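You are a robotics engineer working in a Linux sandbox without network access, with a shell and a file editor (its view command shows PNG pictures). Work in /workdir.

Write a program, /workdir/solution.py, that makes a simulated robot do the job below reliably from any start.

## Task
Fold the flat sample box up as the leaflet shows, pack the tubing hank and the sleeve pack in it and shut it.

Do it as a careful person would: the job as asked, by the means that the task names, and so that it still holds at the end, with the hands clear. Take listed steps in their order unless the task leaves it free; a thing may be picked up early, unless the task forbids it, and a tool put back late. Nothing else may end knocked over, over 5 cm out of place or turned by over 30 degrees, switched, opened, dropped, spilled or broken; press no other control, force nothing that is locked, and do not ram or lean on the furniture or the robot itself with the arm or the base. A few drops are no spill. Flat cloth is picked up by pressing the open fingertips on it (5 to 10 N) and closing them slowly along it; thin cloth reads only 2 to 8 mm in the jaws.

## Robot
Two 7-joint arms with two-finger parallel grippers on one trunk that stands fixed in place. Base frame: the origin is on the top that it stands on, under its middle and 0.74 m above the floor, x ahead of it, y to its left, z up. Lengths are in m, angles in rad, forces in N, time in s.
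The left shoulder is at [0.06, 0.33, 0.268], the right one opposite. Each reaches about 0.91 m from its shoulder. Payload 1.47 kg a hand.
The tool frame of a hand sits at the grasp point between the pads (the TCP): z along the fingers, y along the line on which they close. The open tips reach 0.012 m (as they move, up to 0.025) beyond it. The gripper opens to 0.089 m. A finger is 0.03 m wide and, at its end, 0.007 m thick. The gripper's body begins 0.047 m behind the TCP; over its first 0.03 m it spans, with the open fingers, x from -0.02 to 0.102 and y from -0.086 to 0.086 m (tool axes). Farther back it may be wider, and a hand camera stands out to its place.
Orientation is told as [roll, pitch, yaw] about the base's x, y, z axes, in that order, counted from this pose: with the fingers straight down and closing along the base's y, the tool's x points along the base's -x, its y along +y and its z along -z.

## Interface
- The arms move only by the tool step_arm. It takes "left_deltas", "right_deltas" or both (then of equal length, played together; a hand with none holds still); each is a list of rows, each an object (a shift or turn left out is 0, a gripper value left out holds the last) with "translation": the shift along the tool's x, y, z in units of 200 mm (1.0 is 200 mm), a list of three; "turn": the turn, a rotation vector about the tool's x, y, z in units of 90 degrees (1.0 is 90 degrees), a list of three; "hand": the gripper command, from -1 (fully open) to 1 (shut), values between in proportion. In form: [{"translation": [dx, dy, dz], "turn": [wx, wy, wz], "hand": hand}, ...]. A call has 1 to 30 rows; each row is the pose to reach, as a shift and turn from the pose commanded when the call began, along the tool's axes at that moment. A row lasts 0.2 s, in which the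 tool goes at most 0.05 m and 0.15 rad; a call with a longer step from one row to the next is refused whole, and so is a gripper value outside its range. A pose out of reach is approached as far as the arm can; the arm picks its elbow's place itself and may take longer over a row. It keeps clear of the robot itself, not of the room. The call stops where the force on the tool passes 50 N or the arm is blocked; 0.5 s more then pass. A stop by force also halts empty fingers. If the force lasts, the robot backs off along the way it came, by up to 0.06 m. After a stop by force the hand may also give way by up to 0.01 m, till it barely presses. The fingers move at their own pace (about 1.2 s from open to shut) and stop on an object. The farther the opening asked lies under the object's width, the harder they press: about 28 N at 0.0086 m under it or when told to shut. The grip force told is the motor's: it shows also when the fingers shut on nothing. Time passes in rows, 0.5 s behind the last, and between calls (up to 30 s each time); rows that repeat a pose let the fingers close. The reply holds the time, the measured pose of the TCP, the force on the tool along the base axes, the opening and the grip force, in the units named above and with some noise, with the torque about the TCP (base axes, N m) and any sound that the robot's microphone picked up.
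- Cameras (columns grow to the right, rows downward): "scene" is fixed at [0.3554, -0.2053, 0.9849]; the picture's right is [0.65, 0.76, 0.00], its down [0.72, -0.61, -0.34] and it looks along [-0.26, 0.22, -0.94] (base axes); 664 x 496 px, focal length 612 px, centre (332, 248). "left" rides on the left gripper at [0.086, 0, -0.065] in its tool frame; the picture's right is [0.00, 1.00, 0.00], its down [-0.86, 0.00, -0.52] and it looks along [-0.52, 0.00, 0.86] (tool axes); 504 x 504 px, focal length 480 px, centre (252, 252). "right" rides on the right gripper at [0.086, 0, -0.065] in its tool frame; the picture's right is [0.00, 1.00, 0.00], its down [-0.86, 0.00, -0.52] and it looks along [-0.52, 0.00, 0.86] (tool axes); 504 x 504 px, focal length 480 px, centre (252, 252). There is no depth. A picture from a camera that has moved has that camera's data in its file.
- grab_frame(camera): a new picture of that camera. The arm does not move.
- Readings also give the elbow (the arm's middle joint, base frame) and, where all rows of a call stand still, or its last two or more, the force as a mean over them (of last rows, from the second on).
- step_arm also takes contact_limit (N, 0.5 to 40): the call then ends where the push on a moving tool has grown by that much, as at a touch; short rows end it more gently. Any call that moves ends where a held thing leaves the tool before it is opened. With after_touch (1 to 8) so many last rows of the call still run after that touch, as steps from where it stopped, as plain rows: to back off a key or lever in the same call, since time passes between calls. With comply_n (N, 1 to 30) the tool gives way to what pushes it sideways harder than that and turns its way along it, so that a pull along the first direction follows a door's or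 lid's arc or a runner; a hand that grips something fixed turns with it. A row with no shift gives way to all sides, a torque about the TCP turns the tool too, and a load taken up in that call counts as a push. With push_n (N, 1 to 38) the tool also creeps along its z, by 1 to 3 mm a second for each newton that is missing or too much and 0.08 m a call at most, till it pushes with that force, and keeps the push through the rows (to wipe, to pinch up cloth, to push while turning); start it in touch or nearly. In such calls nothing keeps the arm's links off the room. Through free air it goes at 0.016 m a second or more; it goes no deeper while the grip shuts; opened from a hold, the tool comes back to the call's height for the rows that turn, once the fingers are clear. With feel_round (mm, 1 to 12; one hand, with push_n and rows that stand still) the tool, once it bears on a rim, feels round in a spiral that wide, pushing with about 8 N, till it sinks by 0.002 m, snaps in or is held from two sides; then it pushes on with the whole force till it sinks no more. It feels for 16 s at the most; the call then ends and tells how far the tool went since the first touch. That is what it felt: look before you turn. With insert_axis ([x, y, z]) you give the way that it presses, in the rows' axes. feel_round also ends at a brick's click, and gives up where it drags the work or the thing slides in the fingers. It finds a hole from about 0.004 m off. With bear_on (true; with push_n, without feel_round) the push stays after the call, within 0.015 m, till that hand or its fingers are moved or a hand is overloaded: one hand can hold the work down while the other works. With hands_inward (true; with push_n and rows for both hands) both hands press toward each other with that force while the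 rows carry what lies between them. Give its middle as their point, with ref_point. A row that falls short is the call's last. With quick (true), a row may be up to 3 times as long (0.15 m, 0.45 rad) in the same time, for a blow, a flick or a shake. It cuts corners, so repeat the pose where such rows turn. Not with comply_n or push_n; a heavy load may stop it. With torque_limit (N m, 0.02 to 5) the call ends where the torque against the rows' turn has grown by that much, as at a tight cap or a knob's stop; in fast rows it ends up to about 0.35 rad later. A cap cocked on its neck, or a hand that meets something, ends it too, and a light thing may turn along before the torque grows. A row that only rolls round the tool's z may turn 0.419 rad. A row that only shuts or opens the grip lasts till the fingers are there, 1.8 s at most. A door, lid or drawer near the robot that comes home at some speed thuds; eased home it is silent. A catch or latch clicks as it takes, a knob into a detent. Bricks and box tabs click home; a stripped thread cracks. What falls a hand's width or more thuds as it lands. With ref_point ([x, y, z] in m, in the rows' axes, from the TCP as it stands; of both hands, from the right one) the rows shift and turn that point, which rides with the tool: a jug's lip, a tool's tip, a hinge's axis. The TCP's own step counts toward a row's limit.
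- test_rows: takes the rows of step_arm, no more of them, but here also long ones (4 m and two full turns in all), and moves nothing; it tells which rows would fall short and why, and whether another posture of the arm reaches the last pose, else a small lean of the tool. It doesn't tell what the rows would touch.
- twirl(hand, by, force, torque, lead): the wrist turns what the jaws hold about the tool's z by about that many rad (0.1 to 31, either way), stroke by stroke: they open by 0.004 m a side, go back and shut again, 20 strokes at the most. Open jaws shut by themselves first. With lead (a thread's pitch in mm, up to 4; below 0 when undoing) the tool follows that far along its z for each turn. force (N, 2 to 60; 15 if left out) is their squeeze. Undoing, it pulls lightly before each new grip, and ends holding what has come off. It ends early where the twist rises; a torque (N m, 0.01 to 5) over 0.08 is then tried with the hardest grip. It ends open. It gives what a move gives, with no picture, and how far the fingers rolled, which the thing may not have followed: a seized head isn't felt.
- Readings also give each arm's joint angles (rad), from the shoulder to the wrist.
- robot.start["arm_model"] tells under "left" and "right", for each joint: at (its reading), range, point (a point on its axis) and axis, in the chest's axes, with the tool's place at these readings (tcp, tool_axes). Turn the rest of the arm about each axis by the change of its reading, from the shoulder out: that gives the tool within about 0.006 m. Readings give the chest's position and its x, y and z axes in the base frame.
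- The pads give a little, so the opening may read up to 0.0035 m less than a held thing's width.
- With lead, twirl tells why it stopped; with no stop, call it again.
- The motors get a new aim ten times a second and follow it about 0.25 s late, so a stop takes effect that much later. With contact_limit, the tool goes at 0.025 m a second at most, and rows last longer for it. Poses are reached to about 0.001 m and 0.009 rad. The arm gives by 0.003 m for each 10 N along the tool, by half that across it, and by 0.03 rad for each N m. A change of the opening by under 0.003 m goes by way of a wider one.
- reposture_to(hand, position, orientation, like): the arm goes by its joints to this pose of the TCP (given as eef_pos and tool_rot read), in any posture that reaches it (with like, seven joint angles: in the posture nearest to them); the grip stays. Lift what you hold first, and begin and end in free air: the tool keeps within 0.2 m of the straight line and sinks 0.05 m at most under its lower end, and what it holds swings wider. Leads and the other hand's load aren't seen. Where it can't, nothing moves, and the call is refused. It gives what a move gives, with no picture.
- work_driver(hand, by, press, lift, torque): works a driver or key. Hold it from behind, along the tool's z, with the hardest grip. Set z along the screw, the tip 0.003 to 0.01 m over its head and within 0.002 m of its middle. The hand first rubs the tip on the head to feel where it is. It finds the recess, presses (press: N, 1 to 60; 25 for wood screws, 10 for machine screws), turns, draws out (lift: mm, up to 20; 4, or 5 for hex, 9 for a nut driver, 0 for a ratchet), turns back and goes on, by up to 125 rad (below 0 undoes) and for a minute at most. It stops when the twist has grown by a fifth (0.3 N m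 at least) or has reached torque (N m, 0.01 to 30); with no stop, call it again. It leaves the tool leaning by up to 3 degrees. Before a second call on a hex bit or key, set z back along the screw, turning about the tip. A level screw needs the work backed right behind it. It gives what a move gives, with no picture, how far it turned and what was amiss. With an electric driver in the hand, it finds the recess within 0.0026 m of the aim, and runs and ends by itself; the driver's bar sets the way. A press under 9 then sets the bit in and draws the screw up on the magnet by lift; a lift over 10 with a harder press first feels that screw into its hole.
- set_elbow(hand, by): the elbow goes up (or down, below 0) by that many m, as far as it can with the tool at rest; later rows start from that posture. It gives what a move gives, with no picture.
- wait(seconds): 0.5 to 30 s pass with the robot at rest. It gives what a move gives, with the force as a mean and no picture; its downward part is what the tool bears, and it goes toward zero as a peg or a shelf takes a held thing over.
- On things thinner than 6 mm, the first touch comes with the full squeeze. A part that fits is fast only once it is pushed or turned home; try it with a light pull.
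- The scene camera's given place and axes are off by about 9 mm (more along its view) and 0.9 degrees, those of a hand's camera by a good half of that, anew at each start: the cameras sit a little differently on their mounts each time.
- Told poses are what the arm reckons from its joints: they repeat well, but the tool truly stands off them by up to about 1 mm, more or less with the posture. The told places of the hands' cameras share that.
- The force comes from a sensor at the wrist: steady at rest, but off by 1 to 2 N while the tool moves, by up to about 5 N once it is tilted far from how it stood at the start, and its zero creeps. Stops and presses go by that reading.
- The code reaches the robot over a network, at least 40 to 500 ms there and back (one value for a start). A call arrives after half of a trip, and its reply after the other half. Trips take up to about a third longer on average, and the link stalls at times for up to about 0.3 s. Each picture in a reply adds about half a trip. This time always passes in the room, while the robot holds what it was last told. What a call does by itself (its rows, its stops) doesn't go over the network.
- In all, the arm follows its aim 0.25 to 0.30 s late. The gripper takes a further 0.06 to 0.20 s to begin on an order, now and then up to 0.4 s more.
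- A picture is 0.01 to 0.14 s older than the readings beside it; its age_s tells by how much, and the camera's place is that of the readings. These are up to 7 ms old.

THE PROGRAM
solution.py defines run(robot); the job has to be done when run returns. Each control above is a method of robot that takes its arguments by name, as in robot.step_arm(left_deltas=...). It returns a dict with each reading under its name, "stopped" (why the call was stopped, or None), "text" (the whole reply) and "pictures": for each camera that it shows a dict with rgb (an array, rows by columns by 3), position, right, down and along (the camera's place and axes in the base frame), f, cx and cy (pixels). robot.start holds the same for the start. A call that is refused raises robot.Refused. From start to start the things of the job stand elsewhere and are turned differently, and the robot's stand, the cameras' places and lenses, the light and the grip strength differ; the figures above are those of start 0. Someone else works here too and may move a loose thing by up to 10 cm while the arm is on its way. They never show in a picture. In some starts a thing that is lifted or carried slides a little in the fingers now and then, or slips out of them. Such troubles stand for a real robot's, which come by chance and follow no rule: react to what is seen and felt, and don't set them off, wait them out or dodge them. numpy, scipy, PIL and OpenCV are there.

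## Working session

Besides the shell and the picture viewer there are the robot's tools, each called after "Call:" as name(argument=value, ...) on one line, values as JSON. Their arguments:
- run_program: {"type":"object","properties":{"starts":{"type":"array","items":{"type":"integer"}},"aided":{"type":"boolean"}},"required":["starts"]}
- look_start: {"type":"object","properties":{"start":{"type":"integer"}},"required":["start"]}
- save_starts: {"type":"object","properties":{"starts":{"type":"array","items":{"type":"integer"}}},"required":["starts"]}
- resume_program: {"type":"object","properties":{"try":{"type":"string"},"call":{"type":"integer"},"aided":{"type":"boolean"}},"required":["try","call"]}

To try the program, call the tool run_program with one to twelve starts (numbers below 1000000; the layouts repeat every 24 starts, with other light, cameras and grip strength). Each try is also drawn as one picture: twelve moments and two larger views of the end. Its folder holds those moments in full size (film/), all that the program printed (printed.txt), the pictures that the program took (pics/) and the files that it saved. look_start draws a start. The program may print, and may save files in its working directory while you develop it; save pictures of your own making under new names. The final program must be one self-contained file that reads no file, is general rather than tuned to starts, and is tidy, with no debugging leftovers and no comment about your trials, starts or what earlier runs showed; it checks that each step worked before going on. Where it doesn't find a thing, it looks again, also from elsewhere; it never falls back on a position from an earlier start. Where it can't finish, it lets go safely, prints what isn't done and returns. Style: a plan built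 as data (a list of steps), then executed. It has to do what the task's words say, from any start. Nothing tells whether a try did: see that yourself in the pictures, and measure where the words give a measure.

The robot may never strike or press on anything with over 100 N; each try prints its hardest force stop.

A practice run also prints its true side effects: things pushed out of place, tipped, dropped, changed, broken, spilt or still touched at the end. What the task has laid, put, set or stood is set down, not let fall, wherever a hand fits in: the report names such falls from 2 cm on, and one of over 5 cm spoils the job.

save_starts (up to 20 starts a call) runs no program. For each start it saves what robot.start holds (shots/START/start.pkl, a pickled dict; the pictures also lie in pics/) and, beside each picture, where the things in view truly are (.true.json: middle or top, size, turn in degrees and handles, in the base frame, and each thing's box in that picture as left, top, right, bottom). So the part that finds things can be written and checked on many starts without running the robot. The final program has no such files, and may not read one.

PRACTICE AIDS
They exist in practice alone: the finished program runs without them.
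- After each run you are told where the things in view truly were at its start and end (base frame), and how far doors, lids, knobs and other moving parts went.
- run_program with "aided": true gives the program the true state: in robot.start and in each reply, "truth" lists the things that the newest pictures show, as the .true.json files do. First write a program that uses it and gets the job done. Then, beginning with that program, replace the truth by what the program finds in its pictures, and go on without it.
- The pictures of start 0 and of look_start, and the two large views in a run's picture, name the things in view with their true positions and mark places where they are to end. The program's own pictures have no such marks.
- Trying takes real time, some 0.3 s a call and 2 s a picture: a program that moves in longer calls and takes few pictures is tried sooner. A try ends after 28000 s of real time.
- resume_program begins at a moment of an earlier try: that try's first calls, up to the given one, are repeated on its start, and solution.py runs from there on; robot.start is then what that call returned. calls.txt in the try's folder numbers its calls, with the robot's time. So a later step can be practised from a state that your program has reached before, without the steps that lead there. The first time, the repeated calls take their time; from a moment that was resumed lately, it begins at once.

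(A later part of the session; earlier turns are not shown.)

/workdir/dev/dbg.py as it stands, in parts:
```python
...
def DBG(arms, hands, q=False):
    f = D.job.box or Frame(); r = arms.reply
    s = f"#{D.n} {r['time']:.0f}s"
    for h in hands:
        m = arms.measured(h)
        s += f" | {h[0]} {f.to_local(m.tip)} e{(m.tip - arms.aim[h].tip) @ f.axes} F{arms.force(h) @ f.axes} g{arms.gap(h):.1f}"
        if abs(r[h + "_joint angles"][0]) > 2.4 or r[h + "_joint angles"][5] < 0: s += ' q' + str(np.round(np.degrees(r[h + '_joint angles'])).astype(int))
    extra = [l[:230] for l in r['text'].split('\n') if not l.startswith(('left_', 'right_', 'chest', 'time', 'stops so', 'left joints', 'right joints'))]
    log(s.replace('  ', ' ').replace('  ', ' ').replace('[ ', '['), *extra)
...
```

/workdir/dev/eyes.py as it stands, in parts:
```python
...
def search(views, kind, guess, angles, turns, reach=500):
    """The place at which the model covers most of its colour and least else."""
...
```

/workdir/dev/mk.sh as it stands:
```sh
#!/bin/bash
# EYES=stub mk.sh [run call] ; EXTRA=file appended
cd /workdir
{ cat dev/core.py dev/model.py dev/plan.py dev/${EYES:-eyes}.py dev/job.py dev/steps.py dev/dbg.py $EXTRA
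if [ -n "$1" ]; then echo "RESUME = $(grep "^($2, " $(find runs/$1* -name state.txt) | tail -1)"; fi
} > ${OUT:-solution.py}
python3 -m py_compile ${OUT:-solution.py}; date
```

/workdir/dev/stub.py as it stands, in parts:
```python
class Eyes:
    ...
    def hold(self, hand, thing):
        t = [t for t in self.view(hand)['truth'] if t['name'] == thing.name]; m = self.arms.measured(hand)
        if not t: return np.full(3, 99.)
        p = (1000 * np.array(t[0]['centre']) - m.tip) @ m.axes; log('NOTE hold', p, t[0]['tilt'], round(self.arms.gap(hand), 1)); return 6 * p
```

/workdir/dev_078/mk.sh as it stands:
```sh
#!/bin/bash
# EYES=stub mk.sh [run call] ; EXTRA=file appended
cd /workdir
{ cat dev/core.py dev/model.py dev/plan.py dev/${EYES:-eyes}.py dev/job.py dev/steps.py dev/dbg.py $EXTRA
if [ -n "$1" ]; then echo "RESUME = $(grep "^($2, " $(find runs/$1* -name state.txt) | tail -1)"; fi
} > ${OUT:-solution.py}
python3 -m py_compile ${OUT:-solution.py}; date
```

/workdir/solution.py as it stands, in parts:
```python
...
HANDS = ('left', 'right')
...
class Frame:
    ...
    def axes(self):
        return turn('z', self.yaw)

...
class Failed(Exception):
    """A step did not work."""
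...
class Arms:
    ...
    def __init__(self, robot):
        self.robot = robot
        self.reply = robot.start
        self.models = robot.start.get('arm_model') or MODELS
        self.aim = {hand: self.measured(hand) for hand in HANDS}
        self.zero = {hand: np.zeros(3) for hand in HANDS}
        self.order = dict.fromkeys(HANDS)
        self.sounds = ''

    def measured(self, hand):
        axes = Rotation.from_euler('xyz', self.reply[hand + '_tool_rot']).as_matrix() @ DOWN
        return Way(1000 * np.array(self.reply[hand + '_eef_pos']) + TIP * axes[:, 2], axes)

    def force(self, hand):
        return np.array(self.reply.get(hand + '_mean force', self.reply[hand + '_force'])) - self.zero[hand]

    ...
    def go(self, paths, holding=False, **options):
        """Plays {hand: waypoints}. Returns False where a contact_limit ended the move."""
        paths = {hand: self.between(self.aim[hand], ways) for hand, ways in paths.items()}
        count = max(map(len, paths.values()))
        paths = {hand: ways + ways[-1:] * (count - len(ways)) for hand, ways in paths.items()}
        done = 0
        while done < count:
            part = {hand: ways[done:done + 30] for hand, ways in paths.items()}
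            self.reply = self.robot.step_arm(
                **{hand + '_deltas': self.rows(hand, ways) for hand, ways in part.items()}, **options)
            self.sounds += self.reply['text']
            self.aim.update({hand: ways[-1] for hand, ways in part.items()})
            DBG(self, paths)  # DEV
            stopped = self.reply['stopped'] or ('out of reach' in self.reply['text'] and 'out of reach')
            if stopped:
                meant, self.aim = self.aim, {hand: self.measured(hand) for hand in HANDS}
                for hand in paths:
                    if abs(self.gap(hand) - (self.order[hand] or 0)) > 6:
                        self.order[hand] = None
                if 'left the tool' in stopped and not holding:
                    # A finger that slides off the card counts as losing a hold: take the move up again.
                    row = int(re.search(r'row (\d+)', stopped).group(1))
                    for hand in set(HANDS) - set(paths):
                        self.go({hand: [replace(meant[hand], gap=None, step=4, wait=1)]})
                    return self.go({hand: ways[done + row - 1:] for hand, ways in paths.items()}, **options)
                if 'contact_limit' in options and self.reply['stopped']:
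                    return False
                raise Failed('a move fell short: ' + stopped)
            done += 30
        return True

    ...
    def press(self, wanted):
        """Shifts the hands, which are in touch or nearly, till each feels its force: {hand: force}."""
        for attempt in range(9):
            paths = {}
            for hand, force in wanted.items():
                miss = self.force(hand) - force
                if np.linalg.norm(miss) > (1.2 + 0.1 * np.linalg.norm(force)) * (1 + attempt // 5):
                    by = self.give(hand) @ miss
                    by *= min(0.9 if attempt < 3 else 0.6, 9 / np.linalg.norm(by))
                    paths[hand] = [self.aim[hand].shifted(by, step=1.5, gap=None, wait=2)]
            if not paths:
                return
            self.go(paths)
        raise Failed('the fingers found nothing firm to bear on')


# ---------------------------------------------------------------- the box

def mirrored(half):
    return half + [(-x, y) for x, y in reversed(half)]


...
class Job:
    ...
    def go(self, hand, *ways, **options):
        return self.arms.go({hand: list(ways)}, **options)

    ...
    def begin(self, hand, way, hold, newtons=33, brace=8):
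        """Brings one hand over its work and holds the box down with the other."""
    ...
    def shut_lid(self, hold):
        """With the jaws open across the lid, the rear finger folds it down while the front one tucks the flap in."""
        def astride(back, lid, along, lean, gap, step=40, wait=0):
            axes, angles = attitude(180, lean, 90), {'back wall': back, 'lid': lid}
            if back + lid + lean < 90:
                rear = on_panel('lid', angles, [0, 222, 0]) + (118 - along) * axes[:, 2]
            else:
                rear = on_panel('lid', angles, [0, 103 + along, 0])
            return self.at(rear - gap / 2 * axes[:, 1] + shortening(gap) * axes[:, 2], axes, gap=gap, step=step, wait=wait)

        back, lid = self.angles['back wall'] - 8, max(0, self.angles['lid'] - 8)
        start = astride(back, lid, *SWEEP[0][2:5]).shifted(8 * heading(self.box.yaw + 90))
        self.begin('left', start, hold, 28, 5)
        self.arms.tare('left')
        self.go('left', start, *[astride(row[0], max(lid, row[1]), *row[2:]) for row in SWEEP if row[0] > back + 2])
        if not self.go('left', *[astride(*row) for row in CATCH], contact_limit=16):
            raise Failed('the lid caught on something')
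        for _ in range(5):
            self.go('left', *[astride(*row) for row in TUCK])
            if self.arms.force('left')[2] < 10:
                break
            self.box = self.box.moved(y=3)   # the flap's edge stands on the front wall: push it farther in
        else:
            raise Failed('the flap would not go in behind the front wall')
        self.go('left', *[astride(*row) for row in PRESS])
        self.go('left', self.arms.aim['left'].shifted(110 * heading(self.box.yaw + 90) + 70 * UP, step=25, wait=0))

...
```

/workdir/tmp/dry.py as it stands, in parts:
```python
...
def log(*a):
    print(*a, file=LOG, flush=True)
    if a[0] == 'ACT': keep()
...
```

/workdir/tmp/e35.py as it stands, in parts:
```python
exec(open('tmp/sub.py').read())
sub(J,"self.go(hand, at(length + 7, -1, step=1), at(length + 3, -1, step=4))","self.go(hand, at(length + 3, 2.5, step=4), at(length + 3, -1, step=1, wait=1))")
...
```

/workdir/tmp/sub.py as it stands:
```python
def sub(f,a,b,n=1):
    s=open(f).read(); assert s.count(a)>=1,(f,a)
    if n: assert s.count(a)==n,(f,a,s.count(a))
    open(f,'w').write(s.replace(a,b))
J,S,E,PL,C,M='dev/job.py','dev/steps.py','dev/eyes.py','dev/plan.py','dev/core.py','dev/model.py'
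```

```bash
cd /workdir && cat > tmp/q3.py <<'P'
import sys,re,glob
for run in sorted(glob.glob('runs/'+sys.argv[1]+'_*')):
    L=open(f'{run}/log.txt').read().split('\n'); i=[k for k,l in enumerate(L) if l.startswith('ACT shut')]
    if not i: continue
    out=[]
    for l in L[i[0]+4:]:
        if ' SEE ' in l: out.append(re.search('box=.*',l)[0]); break
        m=re.match(r'(#\d+) \S+ \| l \[(.*?)\] e\[(.*?)\] F\[(.*?)\] g(\S+)(.*)',l)
        if m and '|' not in m[6]:
            p,e,F=[[round(float(x)) for x in g.split()] for g in m.groups()[1:4]]
            if p[2]<100 and p[1]>-40: out.append(f"{'*' if 'stop' in m[6] else ''}g{float(m[5]):.0f} z{p[2]} F{F[1]},{F[2]};")
    print(run[-2:],*out)
P
python3 tmp/q3.py 087; grep -h "left the tool" runs/087_start45/log.txt | tail -2 | sed 's/.*stopped/stopped/'; grep -c "left the tool" runs/087_*/log.txt | tr '\n' ' ' | sed 's/runs.087_start//g; s/.log.txt//g'
```

```text
28 g78 z53 F-1,5; *g60 z54 F-1,2; g61 z54 F-1,1; *g55 z48 F-1,4; g52 z48 F-1,2; box=[-1.4  2.2] -1.8 t0
33 g78 z53 F-3,6; g60 z54 F-2,3; g53 z48 F-2,4; *g52 z44 F0,0; box=[-0.8  0.1] -0.9 t0
35 g78 z53 F-2,4; g62 z54 F-1,2; *g53 z58 F0,1; g54 z48 F0,4; *g52 z43 F0,0; box=[-3.5  1.6] -0.5 t0
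36 g78 z52 F-2,5; *g64 z54 F-2,1; g59 z54 F0,2; g55 z54 F6,18; g54 z53 F5,16; g54 z53 F3,15; g52 z48 F-2,3; box=[1.9 2.5] -7.1 t0
39 g78 z52 F-2,4; *g61 z54 F0,1; g61 z53 F0,2; *g54 z49 F-1,2; g53 z47 F-1,3; *g65 z44 F0,0; box=[-2.7  1.8] -1.1 t0
40 g77 z52 F-2,4; *g60 z54 F-2,1; g60 z54 F-1,1; *g52 z50 F0,0; g53 z48 F0,2; box=[0.5 5.8] -3.7 t0
41 g78 z52 F-2,5; g61 z54 F-1,3; g54 z48 F-1,4; *g52 z42 F0,0; box=[-2.3  1. ] -0.2 t0
43 g78 z53 F-2,5; *g60 z54 F-2,1; g60 z54 F-2,1; g54 z55 F4,18; g54 z53 F4,16; g52 z47 F0,1; box=[0.5 3.4] -3.6 t0
44 g78 z53 F-2,4; *g69 z50 F-1,3; g61 z53 F-1,1; *g52 z56 F-1,1; g54 z54 F3,16; g52 z47 F-1,3; box=[-2.6  3.8] -3.3 t0
45 g78 z53 F-2,6; *g60 z54 F-1,1; g60 z55 F-2,2; *g53 z57 F0,1; g52 z48 F-2,4; box=[-3.   7.5] -0.9 t0
47 g78 z53 F-3,6; g61 z54 F-2,2; *g55 z52 F-1,1; *g52 z50 F0,0; g52 z47 F0,2; box=[-1.3  3.5] -1.3 t0
stopped in row 17 (left hand): the held thing left the tool; the commanded pose is now the measured one
stopped in row 6 (left hand): the held thing left the tool; the commanded pose is now the measured one
28:2 33:1 35:2 36:1 38:0 39:3 40:3 41:1 43:1 44:2 45:2 47:2 
```

```bash
cd /workdir && cat > tmp/e36.py <<'P'
exec(open('tmp/sub.py').read())
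sub(C,"        self.sounds = ''\n\n","        self.bearing = set()\n        self.sounds = ''\n\n")
sub(C,"        done = 0\n        while done < count:","        done = 0\n        self.bearing -= set(paths)\n        while done < count:")
sub(C,"meant, self.aim = self.aim, {hand: self.measured(hand) for hand in HANDS}","meant, self.aim = self.aim, {hand: self.measured(hand) for hand in HANDS}")
sub(C,"""                    for hand in set(HANDS) - set(paths):
                        self.go({hand: [replace(meant[hand], gap=None, step=4, wait=1)]})
""","""                    self.aim.update({hand: meant[hand] for hand in self.bearing})
                    for hand in set(HANDS) - set(paths) - self.bearing:
                        self.go({hand: [replace(meant[hand], gap=None, step=4, wait=1)]})
""")
sub(C,"""        raise Failed('the fingers found nothing firm to bear on')
""","""        raise Failed('the fingers found nothing firm to bear on')

    def bear(self, hand):
        \"\"\"Has the robot itself keep up a hand's push, which a stop of the other hand would otherwise end.\"\"\"
        push = -(self.force(hand) + self.zero[hand]) @ self.aim[hand].axes[:, 2]
        self.go({hand: [replace(self.aim[hand], gap=None, wait=2)]}, push_n=float(np.clip(push, 10, 38)), bear_on=True)
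        self.bearing.add(hand)
""")
sub(J,"        self.begin('left', start, hold, 28, 5)\n","        self.begin('left', start, hold, 28, 5)\n        self.arms.bear(hold.hand)\n")
sub('dev/dbg.py',"    for h in hands:\n","    for h in [*hands, *(arms.bearing - set(hands))]:\n")
P
python3 tmp/e36.py; bash dev/mk.sh 087_start45 458; tail -c 600 solution.py | head -c 200
```

```text
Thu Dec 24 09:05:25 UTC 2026
ing': 93.14115056318957}, {'tubing hank': (181.5979186273905, -54.150234979237574, -0.5264454961635674), 'sleeve pack': (250.64874597613547, -52.988984292424, 89.61319109511508)}, ['tubing hank', 'sle
```

Call:
resume_program(try="runs/087_start45", call=458, aided=true)

```text
start 45: the program ran to its end; ended at 1021 s after 29 calls; force stops 0; side effects: none; picture: runs/088_start45/film.png
truly, at the start (base frame, m): flat sample box middle [0.256, -0.103, 0.002], turned 107.0 degrees; tubing hank middle [0.223, -0.319, 0.009], turned 74.0 degrees; flat sample box inside top [0.255, -0.104, 0.003], turned 107.0 degrees; sleeve pack middle [0.254, 0.094, 0.013], turned -131.0 degrees; flat sample box inner wall middle [0.38, -0.065, 0.002], turned to 0.0 degrees (shut 90.0, open 0.0); flat sample box wall top middle [0.358, -0.072, 0.002], turned to -0.0 degrees (shut 90.0, open 0.0); flat sample box front wall middle [0.337, -0.079, 0.002], turned to -0.0 degrees (shut 90.0, open 0.0); flat sample box right front ear middle [0.308, 0.018, 0.002], turned to -0.0 degrees (shut 90.0, open 0.0); flat sample box left front ear middle [0.367, -0.175, 0.002], turned to -0.0 degrees (shut 90.0, open 0.0); flat sample box right side middle [0.227, -0.006, 0.002], turned to 0.0 degrees (shut 90.0, open 0.0); flat sample box left side middle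 [0.286, -0.2, 0.002], turned to 0.0 degrees (shut 90.0, open 0.0); flat sample box back wall middle [0.176, -0.128, 0.002], turned to -0.0 degrees (shut 90.0, open 0.0); flat sample box right back ear middle [0.148, -0.031, 0.002], turned to 0.0 degrees (shut 90.0, open 0.0); flat sample box left back ear middle [0.207, -0.224, 0.002], turned to 0.0 degrees (shut 90.0, open 0.0)
truly, at the end (base frame, m): flat sample box middle [0.206, -0.057, 0.002], turned -1.0 degrees; flat sample box inside top [0.206, -0.055, 0.003], turned -1.0 degrees; flat sample box wall top middle [0.205, -0.118, 0.041], turned to 88.7 degrees (shut 90.0, open 0.0); flat sample box lid middle [0.206, -0.05, 0.041], turned to 92.8 degrees (shut 90.0, open 0.0); flat sample box lid flap middle [0.205, -0.11, 0.026], turned to 85.8 degrees (shut 90.0, open 0.0); flat sample box right lid wing middle [0.282, -0.054, 0.027], turned to 92.2 degrees (shut 90.0, open 0.0); flat sample box inner wall middle [0.205, -0.115, 0.022], turned to 90.8 degrees (shut 90.0, open 0.0); flat sample box front wall middle [0.205, -0.122, 0.021], turned to 89.2 degrees (shut 90.0, open 0.0); flat sample box right side middle [0.287, -0.058, 0.021], turned to 91.8 degrees (shut 90.0, open 0.0); flat sample box back wall middle [0.207, 0.008, 0.021], turned to 86.7 degrees (shut 90.0, open 0.0); flat sample box left lid wing middle [0.129, -0.052, 0.027], turned to 92.5 degrees (shut 90.0, open 0.0); flat sample box left side middle [0.124, -0.056, 0.021], turned to 90.2 degrees (shut 90.0, open 0.0); green probe sleeve middle [0.206, 0.406, 0.007], turned -90.0 degrees; red probe sleeve middle [0.254, 0.434, 0.007], turned -90.0 degrees
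truly, parts that move: flat sample box inner wall turns from 90 (shut) to 0 (open) degrees: 0 at the start, -1.3 to 107.7 on the way, 90.8 at the end; flat sample box wall top turns from 90 (shut) to 0 (open) degrees: -0 at the start, -0 to 98.6 on the way, 88.7 at the end; flat sample box front wall turns from 90 (shut) to 0 (open) degrees: -0 at the start, -0 to 91.3 on the way, 89.2 at the end; flat sample box right front ear turns from 90 (shut) to 0 (open) degrees: -0 at the start, -74.5 to 147.7 on the way, 89.5 at the end; flat sample box left front ear turns from 90 (shut) to 0 (open) degrees: -0 at the start, -75.8 to 145.7 on the way, 89.5 at the end; flat sample box right side turns from 90 (shut) to 0 (open) degrees: 0 at the start, -0.1 to 159.2 on the way, 91.8 at the end; flat sample box left side turns from 90 (shut) to 0 (open) degrees: 0 at the start, 0 to 159.6 on the way, 90.2 at the end; flat sample box back wall turns from 90 (shut) to 0 (open) degrees: -0 at the start, -0.2 to 90.7 on the way, 86.7 at the end
The box is folded, packed and shut.
```

```bash
cd /workdir; grep -v EST runs/088_start45/log.txt | sed -n '9,24p' | sed -E 's/: the held thing.*/ LEFT/; s/ q\[[^]]*\]//g' | cut -c1-260
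```

```text
#468 952s | r [87.5 -59.9 37.2] e[7.7 3. 10.9] F[5.2 -0.3 26.3] g0.0
#470 954s | r [87.3 -59.9 37.1] e[7.5 3. 10.8] F[5.1 -0.3 26.5] g0.0
#471 960s | l [-0.5 6.2 126.5] e[-0.5 -0.5 0.7] F[-0.4 1. -0.1] g76.2 | r [86.5 -60.1 36.9] e[6.7 2.8 10.7] F[4.2 -0.7 27.3] g0.0
#472 962s | l [-0.4 -21.5 116.3] e[-0.4 -0.6 1.2] F[0.9 1.8 0.2] g76.5 | r [86.4 -60.1 36.9] e[6.6 2.8 10.7] F[4. -0.4 27.2] g0.0
#473 968s | l [-0.2 -26.1 53.9] e[-0.2 -2.3 3.8] F[-0.6 -2. 5.3] g77.9 | r [86. -59.8 36.8] e[6.2 3.1 10.6] F[3.4 0.4 27. ] g0.0
#474 972s | l [0.2 -19.5 55. ] e[0.2 -1.4 1.7] F[-0.7 -1.5 1.2] g59.8 | r [86.1 -59.9 36.8] e[6.3 3. 10.6] F[3.2 0.3 26.9] g0.0 stopped in row 18 (left hand) LEFT
#475 973s | l [0.1 -18.1 53.7] e[0.1 0.1 0.4] F[-0.6 -2.1 1.3] g59.8 | r [86.1 -59.9 36.8] e[6.3 3. 10.6] F[3. 0.2 27. ] g0.0
#476 975s | l [-0.3 -21.2 57.4] e[-0.3 2.8 10.9] F[0.1 -0.2 1.1] g52.7 | r [86. -59.9 36.8] e[6.2 3. 10.6] F[3.1 0.1 26.7] g0.0 stopped in row 5 (left hand) LEFT
#477 978s | l [0. -25.3 47.8] e[0. -1.4 1.3] F[-1.7 -3.2 3.6] g53.0 | r [85.9 -59.9 36.7] e[6.1 3. 10.5] F[3. 0.2 27. ] g0.0
#478 979s | l [-0. -25.7 43.8] e[-0. 29.6 -14. ] F[-0.2 0.2 -0.4] g52.0 | r [86. -60. 36.6] e[6.2 2.9 10.4] F[3.3 -0.3 26.4] g0.0 stopped in row 5 (left hand) LEFT
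#479 984s | l [0.1 -55.8 58.9] e[0.1 -0.5 1.1] F[0. 0.1 -0.5] g52.0 | r [85.7 -60. 36.5] e[5.9 2.9 10.3] F[3. -0.1 26.5] g0.0
#480 986s | l [-0.1 54.1 128.2] e[-0.1 -0.6 0.4] F[-0.3 0.1 -0.2] g52.0 | r [85.7 -60. 36.5] e[5.9 2.9 10.3] F[2.6 0. 26.2] g0.0
#481 988s | l [0.2 53.8 205.9] e[0.3 -0.3 0.5] F[-0.1 0.2 -0.6] g52.0 | r [85. -60.9 204.8] e[-0.6 -0.9 -0.6] F[-0.1 0.3 -0.2] g0.0
#482 994s | l [65.9 184.6 265.4] e[0. 0. 0.] F[-0.1 0.1 -0.5] g52.0
#483 996s | r [66.6 -69. 266. ] e[0. 0. 0.] F[1. 0.3 0.2] g0.0
#484 998s | l [66. 184.5 265.5] e[0.1 -0.1 0.1] F[0.1 0.1 -0.3] g88.7 | r [66.6 -68.9 265.9] e[-0. 0.1 -0.1] F[1. 0.2 0.3] g88.7
```

```bash
cd /workdir; cp -r dev dev_088; OUT=tmp/dry.py bash dev/mk.sh; python3 dev/fake.py 3 2>&1 | tail -1; bash dev/mk.sh
```

```text
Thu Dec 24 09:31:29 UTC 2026
AttributeError: 'Arms' object has no attribute 'zero'
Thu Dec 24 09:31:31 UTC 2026
```

Call:
run_program(starts=[62,69,56,48,49,50,53,55,58,61,66,70], aided=true)

```text
start 62: the program ran to its end; ended at 1171 s after 489 calls; force stops 0; side effects: none; picture: runs/089_start62/film.png
truly, at the start (base frame, m): flat sample box middle [0.18, -0.102, 0.002], turned 92.0 degrees; tubing hank middle [0.258, -0.326, 0.009], turned 61.0 degrees; flat sample box inside top [0.178, -0.103, 0.003], turned 92.0 degrees; sleeve pack middle [0.141, 0.218, 0.013], turned -170.0 degrees; flat sample box right front ear middle [0.261, 0.001, 0.002], turned to -0.0 degrees (shut 90.0, open 0.0); flat sample box inner wall middle [0.309, -0.098, 0.002], turned to 0.0 degrees (shut 90.0, open 0.0); flat sample box wall top middle [0.286, -0.099, 0.002], turned to -0.0 degrees (shut 90.0, open 0.0); flat sample box front wall middle [0.263, -0.1, 0.002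], turned to -0.0 degrees (shut 90.0, open 0.0); flat sample box right side middle [0.176, -0.001, 0.002], turned to 0.0 degrees (shut 90.0, open 0.0); flat sample box left front ear middle [0.268, -0.2, 0.002], turned to -0.0 degrees (shut 90.0, open 0.0)
truly, at the end (base frame, m): flat sample box middle [0.206, -0.058, 0.002], turned -1.0 degrees; flat sample box inside top [0.206, -0.056, 0.003], turned -1.0 degrees; flat sample box wall top middle [0.205, -0.119, 0.041], turned to 88.0 degrees (shut 90.0, open 0.0); flat sample box lid middle [0.206, -0.051, 0.041], turned to 92.7 degrees (shut 90.0, open 0.0); flat sample box lid flap middle [0.205, -0.111, 0.027], turned to 86.3 degrees (shut 90.0, open 0.0); flat sample box right lid wing middle [0.282, -0.055, 0.027], turned to 93.9 degrees (shut 90.0, open 0.0); flat sample box right side middle [0.287, -0.059, 0.021], turned to 92.0 degrees (shut 90.0, open 0.0); flat sample box inner wall middle [0.205, -0.115, 0.022], turned to 91.0 degrees (shut 90.0, open 0.0); flat sample box front wall middle [0.205, -0.122, 0.021], turned to 89.2 degrees (shut 90.0, open 0.0); flat sample box back wall middle [0.207, 0.007, 0.021], turned to 86.7 degrees (shut 90.0, open 0.0); flat sample box left lid wing middle [0.13, -0.052, 0.027], turned to 94.0 degrees (shut 90.0, open 0.0); flat sample box left side middle [0.124, -0.057, 0.021], turned to 90.2 degrees (shut 90.0, open 0.0); yellow probe sleeve middle [0.252, 0.449, 0.007], turned -90.0 degrees
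truly, parts that move: flat sample box right front ear turns from 90 (shut) to 0 (open) degrees: -0 at the start, -72.3 to 141.5 on the way, 89.5 at the end; flat sample box inner wall turns from 90 (shut) to 0 (open) degrees: 0 at the start, -0.8 to 108.9 on the way, 91 at the end; flat sample box wall top turns from 90 (shut) to 0 (open) degrees: -0 at the start, -0 to 98.7 on the way, 88 at the end; flat sample box front wall turns from 90 (shut) to 0 (open) degrees: -0 at the start, -0 to 91 on the way, 89.2 at the end; flat sample box right side turns from 90 (shut) to 0 (open) degrees: 0 at the start, -0.1 to 158.5 on the way, 92 at the end; flat sample box left front ear turns from 90 (shut) to 0 (open) degrees: -0 at the start, -75.6 to 144.5 on the way, 89.5 at the end; flat sample box left side turns from 90 (shut) to 0 (open) degrees: 0 at the start, 0 to 159.5 on the way, 90.2 at the end; flat sample box left back ear turns from 90 (shut) to 0 (open) degrees: 0 at the start, -75.5 to 118.1 on the way, 89.3 at the end
fold: the finger slid off the edge
The box is folded, packed and shut.

start 69: the program ran to its end; ended at 1266 s after 541 calls; force stops 0; side effects: none; picture: runs/089_start69/film.png
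truly, at the start (base frame, m): flat sample box middle [0.256, -0.103, 0.002], turned 107.0 degrees; tubing hank middle [0.223, -0.319, 0.009], turned 74.0 degrees; flat sample box inside top [0.255, -0.104, 0.003], turned 107.0 degrees; sleeve pack middle [0.254, 0.094, 0.013], turned -131.0 degrees; flat sample box inner wall middle [0.38, -0.065, 0.002], turned to 0.0 degrees (shut 90.0, open 0.0); flat sample box wall top middle [0.358, -0.072, 0.002], turned to -0.0 degrees (shut 90.0, open 0.0); flat sample box right front ear middle [0.308, 0.018, 0.002], turned to -0.0 degrees (shut 90.0, open 0.0); flat sample box front wall middle [0.337, -0.079, 0.002], turned to -0.0 degrees (shut 90.0, open 0.0); flat sample box left front ear middle [0.367, -0.175, 0.002], turned to -0.0 degrees (shut 90.0, open 0.0); flat sample box right side middle [0.227, -0.006, 0.002], turned to 0.0 degrees (shut 90.0, open 0.0); flat sample box left side middle [0.286, -0.2, 0.002], turned to 0.0 degrees (shut 90.0, open 0.0); flat sample box left back ear middle [0.207, -0.224, 0.002], turned to 0.0 degrees (shut 90.0, open 0.0)
truly, at the end (base frame, m): flat sample box middle [0.207, -0.058, 0.002], turned -1.0 degrees; flat sample box inside top [0.207, -0.056, 0.003], turned -1.0 degrees; flat sample box wall top middle [0.206, -0.119, 0.041], turned to 89.9 degrees (shut 90.0, open 0.0); flat sample box lid middle [0.207, -0.051, 0.04], turned to 94.0 degrees (shut 90.0, open 0.0); flat sample box right lid wing middle [0.284, -0.054, 0.025], turned to 93.5 degrees (shut 90.0, open 0.0); flat sample box lid flap middle [0.206, -0.11, 0.024], turned to 85.3 degrees (shut 90.0, open 0.0); flat sample box front wall middle [0.206, -0.122, 0.021], turned to 89.2 degrees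 (shut 90.0, open 0.0); flat sample box inner wall middle [0.206, -0.115, 0.021], turned to 89.0 degrees (shut 90.0, open 0.0); flat sample box right side middle [0.288, -0.059, 0.021], turned to 91.8 degrees (shut 90.0, open 0.0); flat sample box back wall middle [0.208, 0.008, 0.021], turned to 86.8 degrees (shut 90.0, open 0.0); flat sample box left lid wing middle [0.131, -0.051, 0.025], turned to 93.8 degrees (shut 90.0, open 0.0); flat sample box left side middle [0.126, -0.056, 0.021], turned to 90.1 degrees (shut 90.0, open 0.0); green probe sleeve middle [0.206, 0.406, 0.007], turned -90.0 degrees; red probe sleeve middle [0.254, 0.434, 0.007], turned -90.0 degrees
truly, parts that move: flat sample box inner wall turns from 90 (shut) to 0 (open) degrees: 0 at the start, -1.3 to 107.9 on the way, 89 at the end; flat sample box wall top turns from 90 (shut) to 0 (open) degrees: -0 at the start, -0.4 to 98.8 on the way, 89.9 at the end; flat sample box right front ear turns from 90 (shut) to 0 (open) degrees: -0 at the start, -73.7 to 149.2 on the way, 89.5 at the end; flat sample box front wall turns from 90 (shut) to 0 (open) degrees: -0 at the start, -0 to 91.3 on the way, 89.2 at the end; flat sample box left front ear turns from 90 (shut) to 0 (open) degrees: -0 at the start, -76.3 to 143.4 on the way, 89.5 at the end; flat sample box right side turns from 90 (shut) to 0 (open) degrees: 0 at the start, -0.1 to 158.9 on the way, 91.8 at the end; flat sample box left side turns from 90 (shut) to 0 (open) degrees: 0 at the start, 0 to 159.7 on the way, 90.1 at the end; flat sample box left back ear turns from 90 (shut) to 0 (open) degrees: 0 at the start, -76.3 to 114 on the way, 89.3 at the end
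fold: the finger slid off the edge
fold: the finger slid off the edge
fold: the finger slid off the edge
roll_in: the inner wall did not go down
The box is folded, packed and shut.

start 56: the program ran to its end; ended at 1018 s after 463 calls; force stops 0; side effects: none; picture: runs/089_start56/film.png
truly, at the start (base frame, m): flat sample box middle [0.216, -0.059, 0.002], turned 74.0 degrees; tubing hank middle [0.186, -0.371, 0.009], turned 162.0 degrees; flat sample box inside top [0.214, -0.059, 0.003], turned 74.0 degrees; sleeve pack middle [0.223, 0.15, 0.013], turned -159.0 degrees; flat sample box right front ear middle [0.325, 0.014, 0.002], turned to -0.0 degrees (shut 90.0, open 0.0); flat sample box inner wall middle [0.34, -0.095, 0.002], turned to 0.0 degrees (shut 90.0, open 0.0); flat sample box wall top middle [0.318, -0.089, 0.002], turned to -0.0 degrees (shut 90.0, open 0.0); flat sample box front wall middle [0.296, -0.082, 0.002], turned to -0.0 degrees (shut 90.0, open 0.0); flat sample box right side middle [0.244, 0.038, 0.002], turned to 0.0 degrees (shut 90.0, open 0.0); flat sample box left front ear middle [0.27, -0.18, 0.002], turned to -0.0 degrees (shut 90.0, open 0.0); flat sample box right back ear middle [0.164, 0.061, 0.002], turned to 0.0 degrees (shut 90.0, open 0.0)
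truly, at the end (base frame, m): flat sample box middle [0.206, -0.059, 0.002], turned -1.0 degrees; flat sample box inside top [0.206, -0.057, 0.003], turned -1.0 degrees; flat sample box wall top middle [0.205, -0.12, 0.041], turned to 87.7 degrees (shut 90.0, open 0.0); flat sample box lid middle [0.206, -0.051, 0.041], turned to 92.8 degrees (shut 90.0, open 0.0); flat sample box lid flap middle [0.205, -0.111, 0.026], turned to 86.1 degrees (shut 90.0, open 0.0); flat sample box right lid wing middle [0.283, -0.056, 0.027], turned to 92.7 degrees (shut 90.0, open 0.0); flat sample box inner wall middle [0.205, -0.116, 0.022], turned to 91.5 degrees (shut 90.0, open 0.0); flat sample box right side middle [0.287, -0.06, 0.021], turned to 92.0 degrees (shut 90.0, open 0.0); flat sample box front wall middle [0.205, -0.123, 0.021], turned to 89.2 degrees (shut 90.0, open 0.0); flat sample box back wall middle [0.207, 0.007, 0.021], turned to 86.7 degrees (shut 90.0, open 0.0); flat sample box left lid wing middle [0.13, -0.053, 0.027], turned to 93.4 degrees (shut 90.0, open 0.0); flat sample box left side middle [0.125, -0.057, 0.021], turned to 90.2 degrees (shut 90.0, open 0.0); yellow probe sleeve middle [0.302, 0.399, 0.007], turned -90.0 degrees; green probe sleeve middle [0.206, 0.406, 0.007], turned -90.0 degrees; red probe sleeve middle [0.254, 0.434, 0.007], turned -90.0 degrees
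truly, parts that move: flat sample box right front ear turns from 90 (shut) to 0 (open) degrees: -0 at the start, -72.8 to 139.7 on the way, 89.5 at the end; flat sample box inner wall turns from 90 (shut) to 0 (open) degrees: 0 at the start, 0 to 107.9 on the way, 91.5 at the end; flat sample box wall top turns from 90 (shut) to 0 (open) degrees: -0 at the start, -0 to 98.6 on the way, 87.7 at the end; flat sample box front wall turns from 90 (shut) to 0 (open) degrees: -0 at the start, -0 to 91.5 on the way, 89.2 at the end; flat sample box right side turns from 90 (shut) to 0 (open) degrees: 0 at the start, 0 to 158.6 on the way, 92 at the end; flat sample box left front ear turns from 90 (shut) to 0 (open) degrees: -0 at the start, -75.9 to 146.5 on the way, 89.5 at the end; flat sample box right back ear turns from 90 (shut) to 0 (open) degrees: 0 at the start, -72.7 to 115.9 on the way, 89.4 at the end; flat sample box right lid wing turns from 90 (shut) to 0 (open) degrees: 0 at the start, 0 to 170.9 on the way, 92.7 at the end
fold: the finger slid off the edge
The box is folded, packed and shut.

start 48: the program ran to its end; ended at 1121 s after 505 calls; force stops 0; side effects: none; picture: runs/089_start48/film.png
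truly, at the start (base frame, m): flat sample box middle [0.168, -0.045, 0.002], turned 58.0 degrees; tubing hank middle [0.191, -0.287, 0.009], turned -128.0 degrees; flat sample box inside top [0.166, -0.044, 0.003], turned 58.0 degrees; sleeve pack middle [0.202, 0.204, 0.013], turned 30.0 degrees; flat sample box right front ear middle [0.293, -0.004, 0.002], turned to -0.0 degrees (shut 90.0, open 0.0); flat sample box right side middle [0.221, 0.041, 0.002], turned to 0.0 degrees (shut 90.0, open 0.0); flat sample box right back ear middle [0.15, 0.084, 0.002], turned to 0.0 degrees (shut 90.0, open 0.0); flat sample box wall top middle [0.258, -0.102, 0.002], turned to -0.0 degrees (shut 90.0, open 0.0); flat sample box front wall middle [0.239, -0.09, 0.002], turned to -0.0 degrees (shut 90.0, open 0.0); flat sample box inner wall middle [0.277, -0.114, 0.002], turned to 0.0 degrees (shut 90.0, open 0.0); flat sample box back wall middle [0.096, -0.001, 0.002], turned to -0.0 degrees (shut 90.0, open 0.0); flat sample box right lid wing middle [0.076, 0.119, 0.002], turned to 0.0 degrees (shut 90.0, open 0.0); flat sample box left front ear middle [0.186, -0.176, 0.002], turned to -0.0 degrees (shut 90.0, open 0.0)
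truly, at the end (base frame, m): flat sample box middle [0.205, -0.057, 0.002], turned -1.0 degrees; flat sample box inside top [0.205, -0.056, 0.003], turned -1.0 degrees; flat sample box wall top middle [0.205, -0.118, 0.041], turned to 88.8 degrees (shut 90.0, open 0.0); flat sample box lid middle [0.205, -0.05, 0.04], turned to 93.7 degrees (shut 90.0, open 0.0); flat sample box right lid wing middle [0.282, -0.054, 0.026], turned to 92.0 degrees (shut 90.0, open 0.0); flat sample box lid flap middle [0.205, -0.11, 0.024], turned to 85.2 degrees (shut 90.0, open 0.0); flat sample box inner wall middle [0.205, -0.115, 0.021], turned to 90.5 degrees (shut 90.0, open 0.0); flat sample box front wall middle [0.205, -0.122, 0.021], turned to 89.2 degrees (shut 90.0, open 0.0); flat sample box right side middle [0.286, -0.058, 0.021], turned to 91.9 degrees (shut 90.0, open 0.0); flat sample box back wall middle [0.206, 0.008, 0.021], turned to 86.8 degrees (shut 90.0, open 0.0); flat sample box left lid wing middle [0.129, -0.052, 0.026], turned to 93.3 degrees (shut 90.0, open 0.0); flat sample box left side middle [0.124, -0.056, 0.021], turned to 90.1 degrees (shut 90.0, open 0.0); yellow probe sleeve middle [0.252, 0.449, 0.007], turned -90.0 degrees
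truly, parts that move: flat sample box right front ear turns from 90 (shut) to 0 (open) degrees: -0 at the start, -76.9 to 143.4 on the way, 89.5 at the end; flat sample box right side turns from 90 (shut) to 0 (open) degrees: 0 at the start, 0 to 159.9 on the way, 91.9 at the end; flat sample box right back ear turns from 90 (shut) to 0 (open) degrees: 0 at the start, -76.8 to 118.5 on the way, 89.4 at the end; flat sample box wall top turns from 90 (shut) to 0 (open) degrees: -0 at the start, -0.5 to 98.4 on the way, 88.8 at the end; flat sample box front wall turns from 90 (shut) to 0 (open) degrees: -0 at the start, -0 to 91 on the way, 89.2 at the end; flat sample box inner wall turns from 90 (shut) to 0 (open) degrees: 0 at the start, -0.6 to 109.1 on the way, 90.5 at the end; flat sample box back wall turns from 90 (shut) to 0 (open) degrees: -0 at the start, -0.2 to 90.7 on the way, 86.8 at the end; flat sample box right lid wing turns from 90 (shut) to 0 (open) degrees: 0 at the start, 0 to 169.9 on the way, 92 at the end
fold: the finger slid off the edge
pack: the tubing hank slid in the fingers
The box is folded, packed and shut.

start 49: the program ran to its end; ended at 1249 s after 540 calls; force stops 0; side effects: none; picture: runs/089_start49/film.png
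truly, at the start (base frame, m): flat sample box middle [0.186, -0.116, 0.002], turned 96.0 degrees; tubing hank middle [0.215, -0.3, 0.009], turned -102.0 degrees; flat sample box inside top [0.184, -0.116, 0.003], turned 96.0 degrees; sleeve pack middle [0.295, 0.16, 0.013], turned -26.0 degrees; flat sample box inner wall middle [0.315, -0.102, 0.002], turned to 0.0 degrees (shut 90.0, open 0.0); flat sample box wall top middle [0.292, -0.105, 0.002], turned to -0.0 degrees (shut 90.0, open 0.0); flat sample box right front ear middle [0.26, -0.007, 0.002], turned to -0.0 degrees (shut 90.0, open 0.0); flat sample box front wall middle [0.27, -0.107, 0.002], turned to -0.0 degrees (shut 90.0, open 0.0); flat sample box left front ear middle [0.281, -0.207, 0.002], turned to -0.0 degrees (shut 90.0, open 0.0); flat sample box right side middle [0.176, -0.015, 0.002], turned to 0.0 degrees (shut 90.0, open 0.0)
truly, at the end (base frame, m): flat sample box middle [0.207, -0.059, 0.002], turned -1.0 degrees; flat sample box inside top [0.207, -0.057, 0.003], turned -1.0 degrees; flat sample box wall top middle [0.206, -0.12, 0.041], turned to 88.7 degrees (shut 90.0, open 0.0); flat sample box lid middle [0.207, -0.052, 0.04], turned to 93.9 degrees (shut 90.0, open 0.0); flat sample box right lid wing middle [0.284, -0.056, 0.025], turned to 91.1 degrees (shut 90.0, open 0.0); flat sample box lid flap middle [0.206, -0.112, 0.024], turned to 85.3 degrees (shut 90.0, open 0.0); flat sample box inner wall middle [0.206, -0.116, 0.022], turned to 90.3 degrees (shut 90.0, open 0.0); flat sample box right side middle [0.288, -0.061, 0.021], turned to 91.9 degrees (shut 90.0, open 0.0); flat sample box front wall middle [0.206, -0.123, 0.021], turned to 89.2 degrees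 (shut 90.0, open 0.0); flat sample box back wall middle [0.208, 0.006, 0.021], turned to 86.8 degrees (shut 90.0, open 0.0); flat sample box left lid wing middle [0.131, -0.053, 0.025], turned to 93.8 degrees (shut 90.0, open 0.0); flat sample box left side middle [0.126, -0.058, 0.021], turned to 90.2 degrees (shut 90.0, open 0.0); yellow probe sleeve middle [0.302, 0.399, 0.007], turned -90.0 degrees; green probe sleeve middle [0.206, 0.406, 0.007], turned -90.0 degrees; red probe sleeve middle [0.254, 0.434, 0.007], turned -90.0 degrees
truly, parts that move: flat sample box inner wall turns from 90 (shut) to 0 (open) degrees: 0 at the start, -0.7 to 104.7 on the way, 90.3 at the end; flat sample box wall top turns from 90 (shut) to 0 (open) degrees: -0 at the start, -1 to 99 on the way, 88.7 at the end; flat sample box right front ear turns from 90 (shut) to 0 (open) degrees: -0 at the start, -75.9 to 142.8 on the way, 89.5 at the end; flat sample box front wall turns from 90 (shut) to 0 (open) degrees: -0 at the start, -0 to 90.9 on the way, 89.2 at the end; flat sample box left front ear turns from 90 (shut) to 0 (open) degrees: -0 at the start, -71 to 144.6 on the way, 89.5 at the end; flat sample box right side turns from 90 (shut) to 0 (open) degrees: 0 at the start, -0.1 to 159.6 on the way, 91.9 at the end; flat sample box left side turns from 90 (shut) to 0 (open) degrees: 0 at the start, 0 to 158.1 on the way, 90.2 at the end; flat sample box left back ear turns from 90 (shut) to 0 (open) degrees: 0 at the start, -71 to 118.3 on the way, 89.3 at the end
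fold: the finger slid off the edge
roll_in: the inner wall did not go down
The box is folded, packed and shut.

start 50: the program ran to its end; ended at 1150 s after 517 calls; force stops 0; side effects: none; picture: runs/089_start50/film.png
truly, at the start (base frame, m): flat sample box middle [0.204, -0.06, 0.002], turned 64.0 degrees; tubing hank middle [0.226, -0.322, 0.009], turned 129.0 degrees; flat sample box inside top [0.203, -0.06, 0.003], turned 64.0 degrees; sleeve pack middle [0.001, 0.148, 0.013], turned 129.0 degrees; flat sample box inner wall middle [0.321, -0.117, 0.002], turned to 0.0 degrees (shut 90.0, open 0.0); flat sample box wall top middle [0.3, -0.107, 0.002], turned to -0.0 degrees (shut 90.0, open 0.0); flat sample box front wall middle [0.28, -0.097, 0.002], turned to -0.0 degrees (shut 90.0, open 0.0); flat sample box right side middle [0.249, 0.031, 0.002], turned to 0.0 degrees (shut 90.0, open 0.0); flat sample box left front ear middle [0.237, -0.188, 0.002], turned to -0.0 degrees (shut 90.0, open 0.0); flat sample box right back ear middle [0.174, 0.067, 0.002], turned to 0.0 degrees (shut 90.0, open 0.0)
truly, at the end (base frame, m): flat sample box middle [0.206, -0.057, 0.002], turned 0.0 degrees; flat sample box inside top [0.206, -0.055, 0.003], turned 0.0 degrees; flat sample box wall top middle [0.206, -0.118, 0.041], turned to 89.5 degrees (shut 90.0, open 0.0); flat sample box lid middle [0.206, -0.05, 0.042], turned to 92.3 degrees (shut 90.0, open 0.0); flat sample box lid flap middle [0.206, -0.11, 0.027], turned to 86.6 degrees (shut 90.0, open 0.0); flat sample box right lid wing middle [0.282, -0.052, 0.027], turned to 92.2 degrees (shut 90.0, open 0.0); flat sample box front wall middle [0.206, -0.121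, 0.021], turned to 89.2 degrees (shut 90.0, open 0.0); flat sample box inner wall middle [0.206, -0.114, 0.021], turned to 89.5 degrees (shut 90.0, open 0.0); flat sample box right side middle [0.287, -0.057, 0.021], turned to 91.9 degrees (shut 90.0, open 0.0); flat sample box back wall middle [0.206, 0.009, 0.021], turned to 86.6 degrees (shut 90.0, open 0.0); flat sample box left lid wing middle [0.129, -0.052, 0.027], turned to 91.4 degrees (shut 90.0, open 0.0); flat sample box left side middle [0.124, -0.057, 0.021], turned to 90.3 degrees (shut 90.0, open 0.0); yellow probe sleeve middle [0.252, 0.449, 0.007], turned -90.0 degrees
truly, parts that move: flat sample box inner wall turns from 90 (shut) to 0 (open) degrees: 0 at the start, -1.3 to 107.8 on the way, 89.5 at the end; flat sample box wall top turns from 90 (shut) to 0 (open) degrees: -0 at the start, -0 to 99 on the way, 89.5 at the end; flat sample box front wall turns from 90 (shut) to 0 (open) degrees: -0 at the start, -0 to 91.1 on the way, 89.2 at the end; flat sample box right side turns from 90 (shut) to 0 (open) degrees: 0 at the start, 0 to 158.8 on the way, 91.9 at the end; flat sample box left front ear turns from 90 (shut) to 0 (open) degrees: -0 at the start, -75.8 to 145.8 on the way, 89.5 at the end; flat sample box right back ear turns from 90 (shut) to 0 (open) degrees: 0 at the start, -73.4 to 115.9 on the way, 89.4 at the end; flat sample box right lid wing turns from 90 (shut) to 0 (open) degrees: 0 at the start, 0 to 170.3 on the way, 92.2 at the end; flat sample box left side turns from 90 (shut) to 0 (open) degrees: 0 at the start, 0 to 159.6 on the way, 90.3 at the end
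roll_in: the inner wall did not go down
The box is folded, packed and shut.

start 53: the program ran to its end; ended at 1126 s after 509 calls; force stops 0; side effects: none; picture: runs/089_start53/film.png
truly, at the start (base frame, m): flat sample box middle [0.159, -0.019, 0.002], turned 99.0 degrees; tubing hank middle [0.196, -0.301, 0.009], turned -92.0 degrees; flat sample box inside top [0.158, -0.019, 0.003], turned 99.0 degrees; sleeve pack middle [0.106, 0.161, 0.013], turned 65.0 degrees; flat sample box inner wall middle [0.287, 0.001, 0.002], turned to 0.0 degrees (shut 90.0, open 0.0); flat sample box wall top middle [0.265, -0.002, 0.002], turned to -0.0 degrees (shut 90.0, open 0.0); flat sample box right front ear middle [0.227, 0.094, 0.002], turned to -0.0 degrees (shut 90.0, open 0.0); flat sample box front wall middle [0.242, -0.006, 0.002], turned to -0.0 degrees (shut 90.0, open 0.0); flat sample box left front ear middle [0.259, -0.106, 0.002], turned to -0.0 degrees (shut 90.0, open 0.0); flat sample box right side middle [0.144, 0.081, 0.002], turned to 0.0 degrees (shut 90.0, open 0.0)
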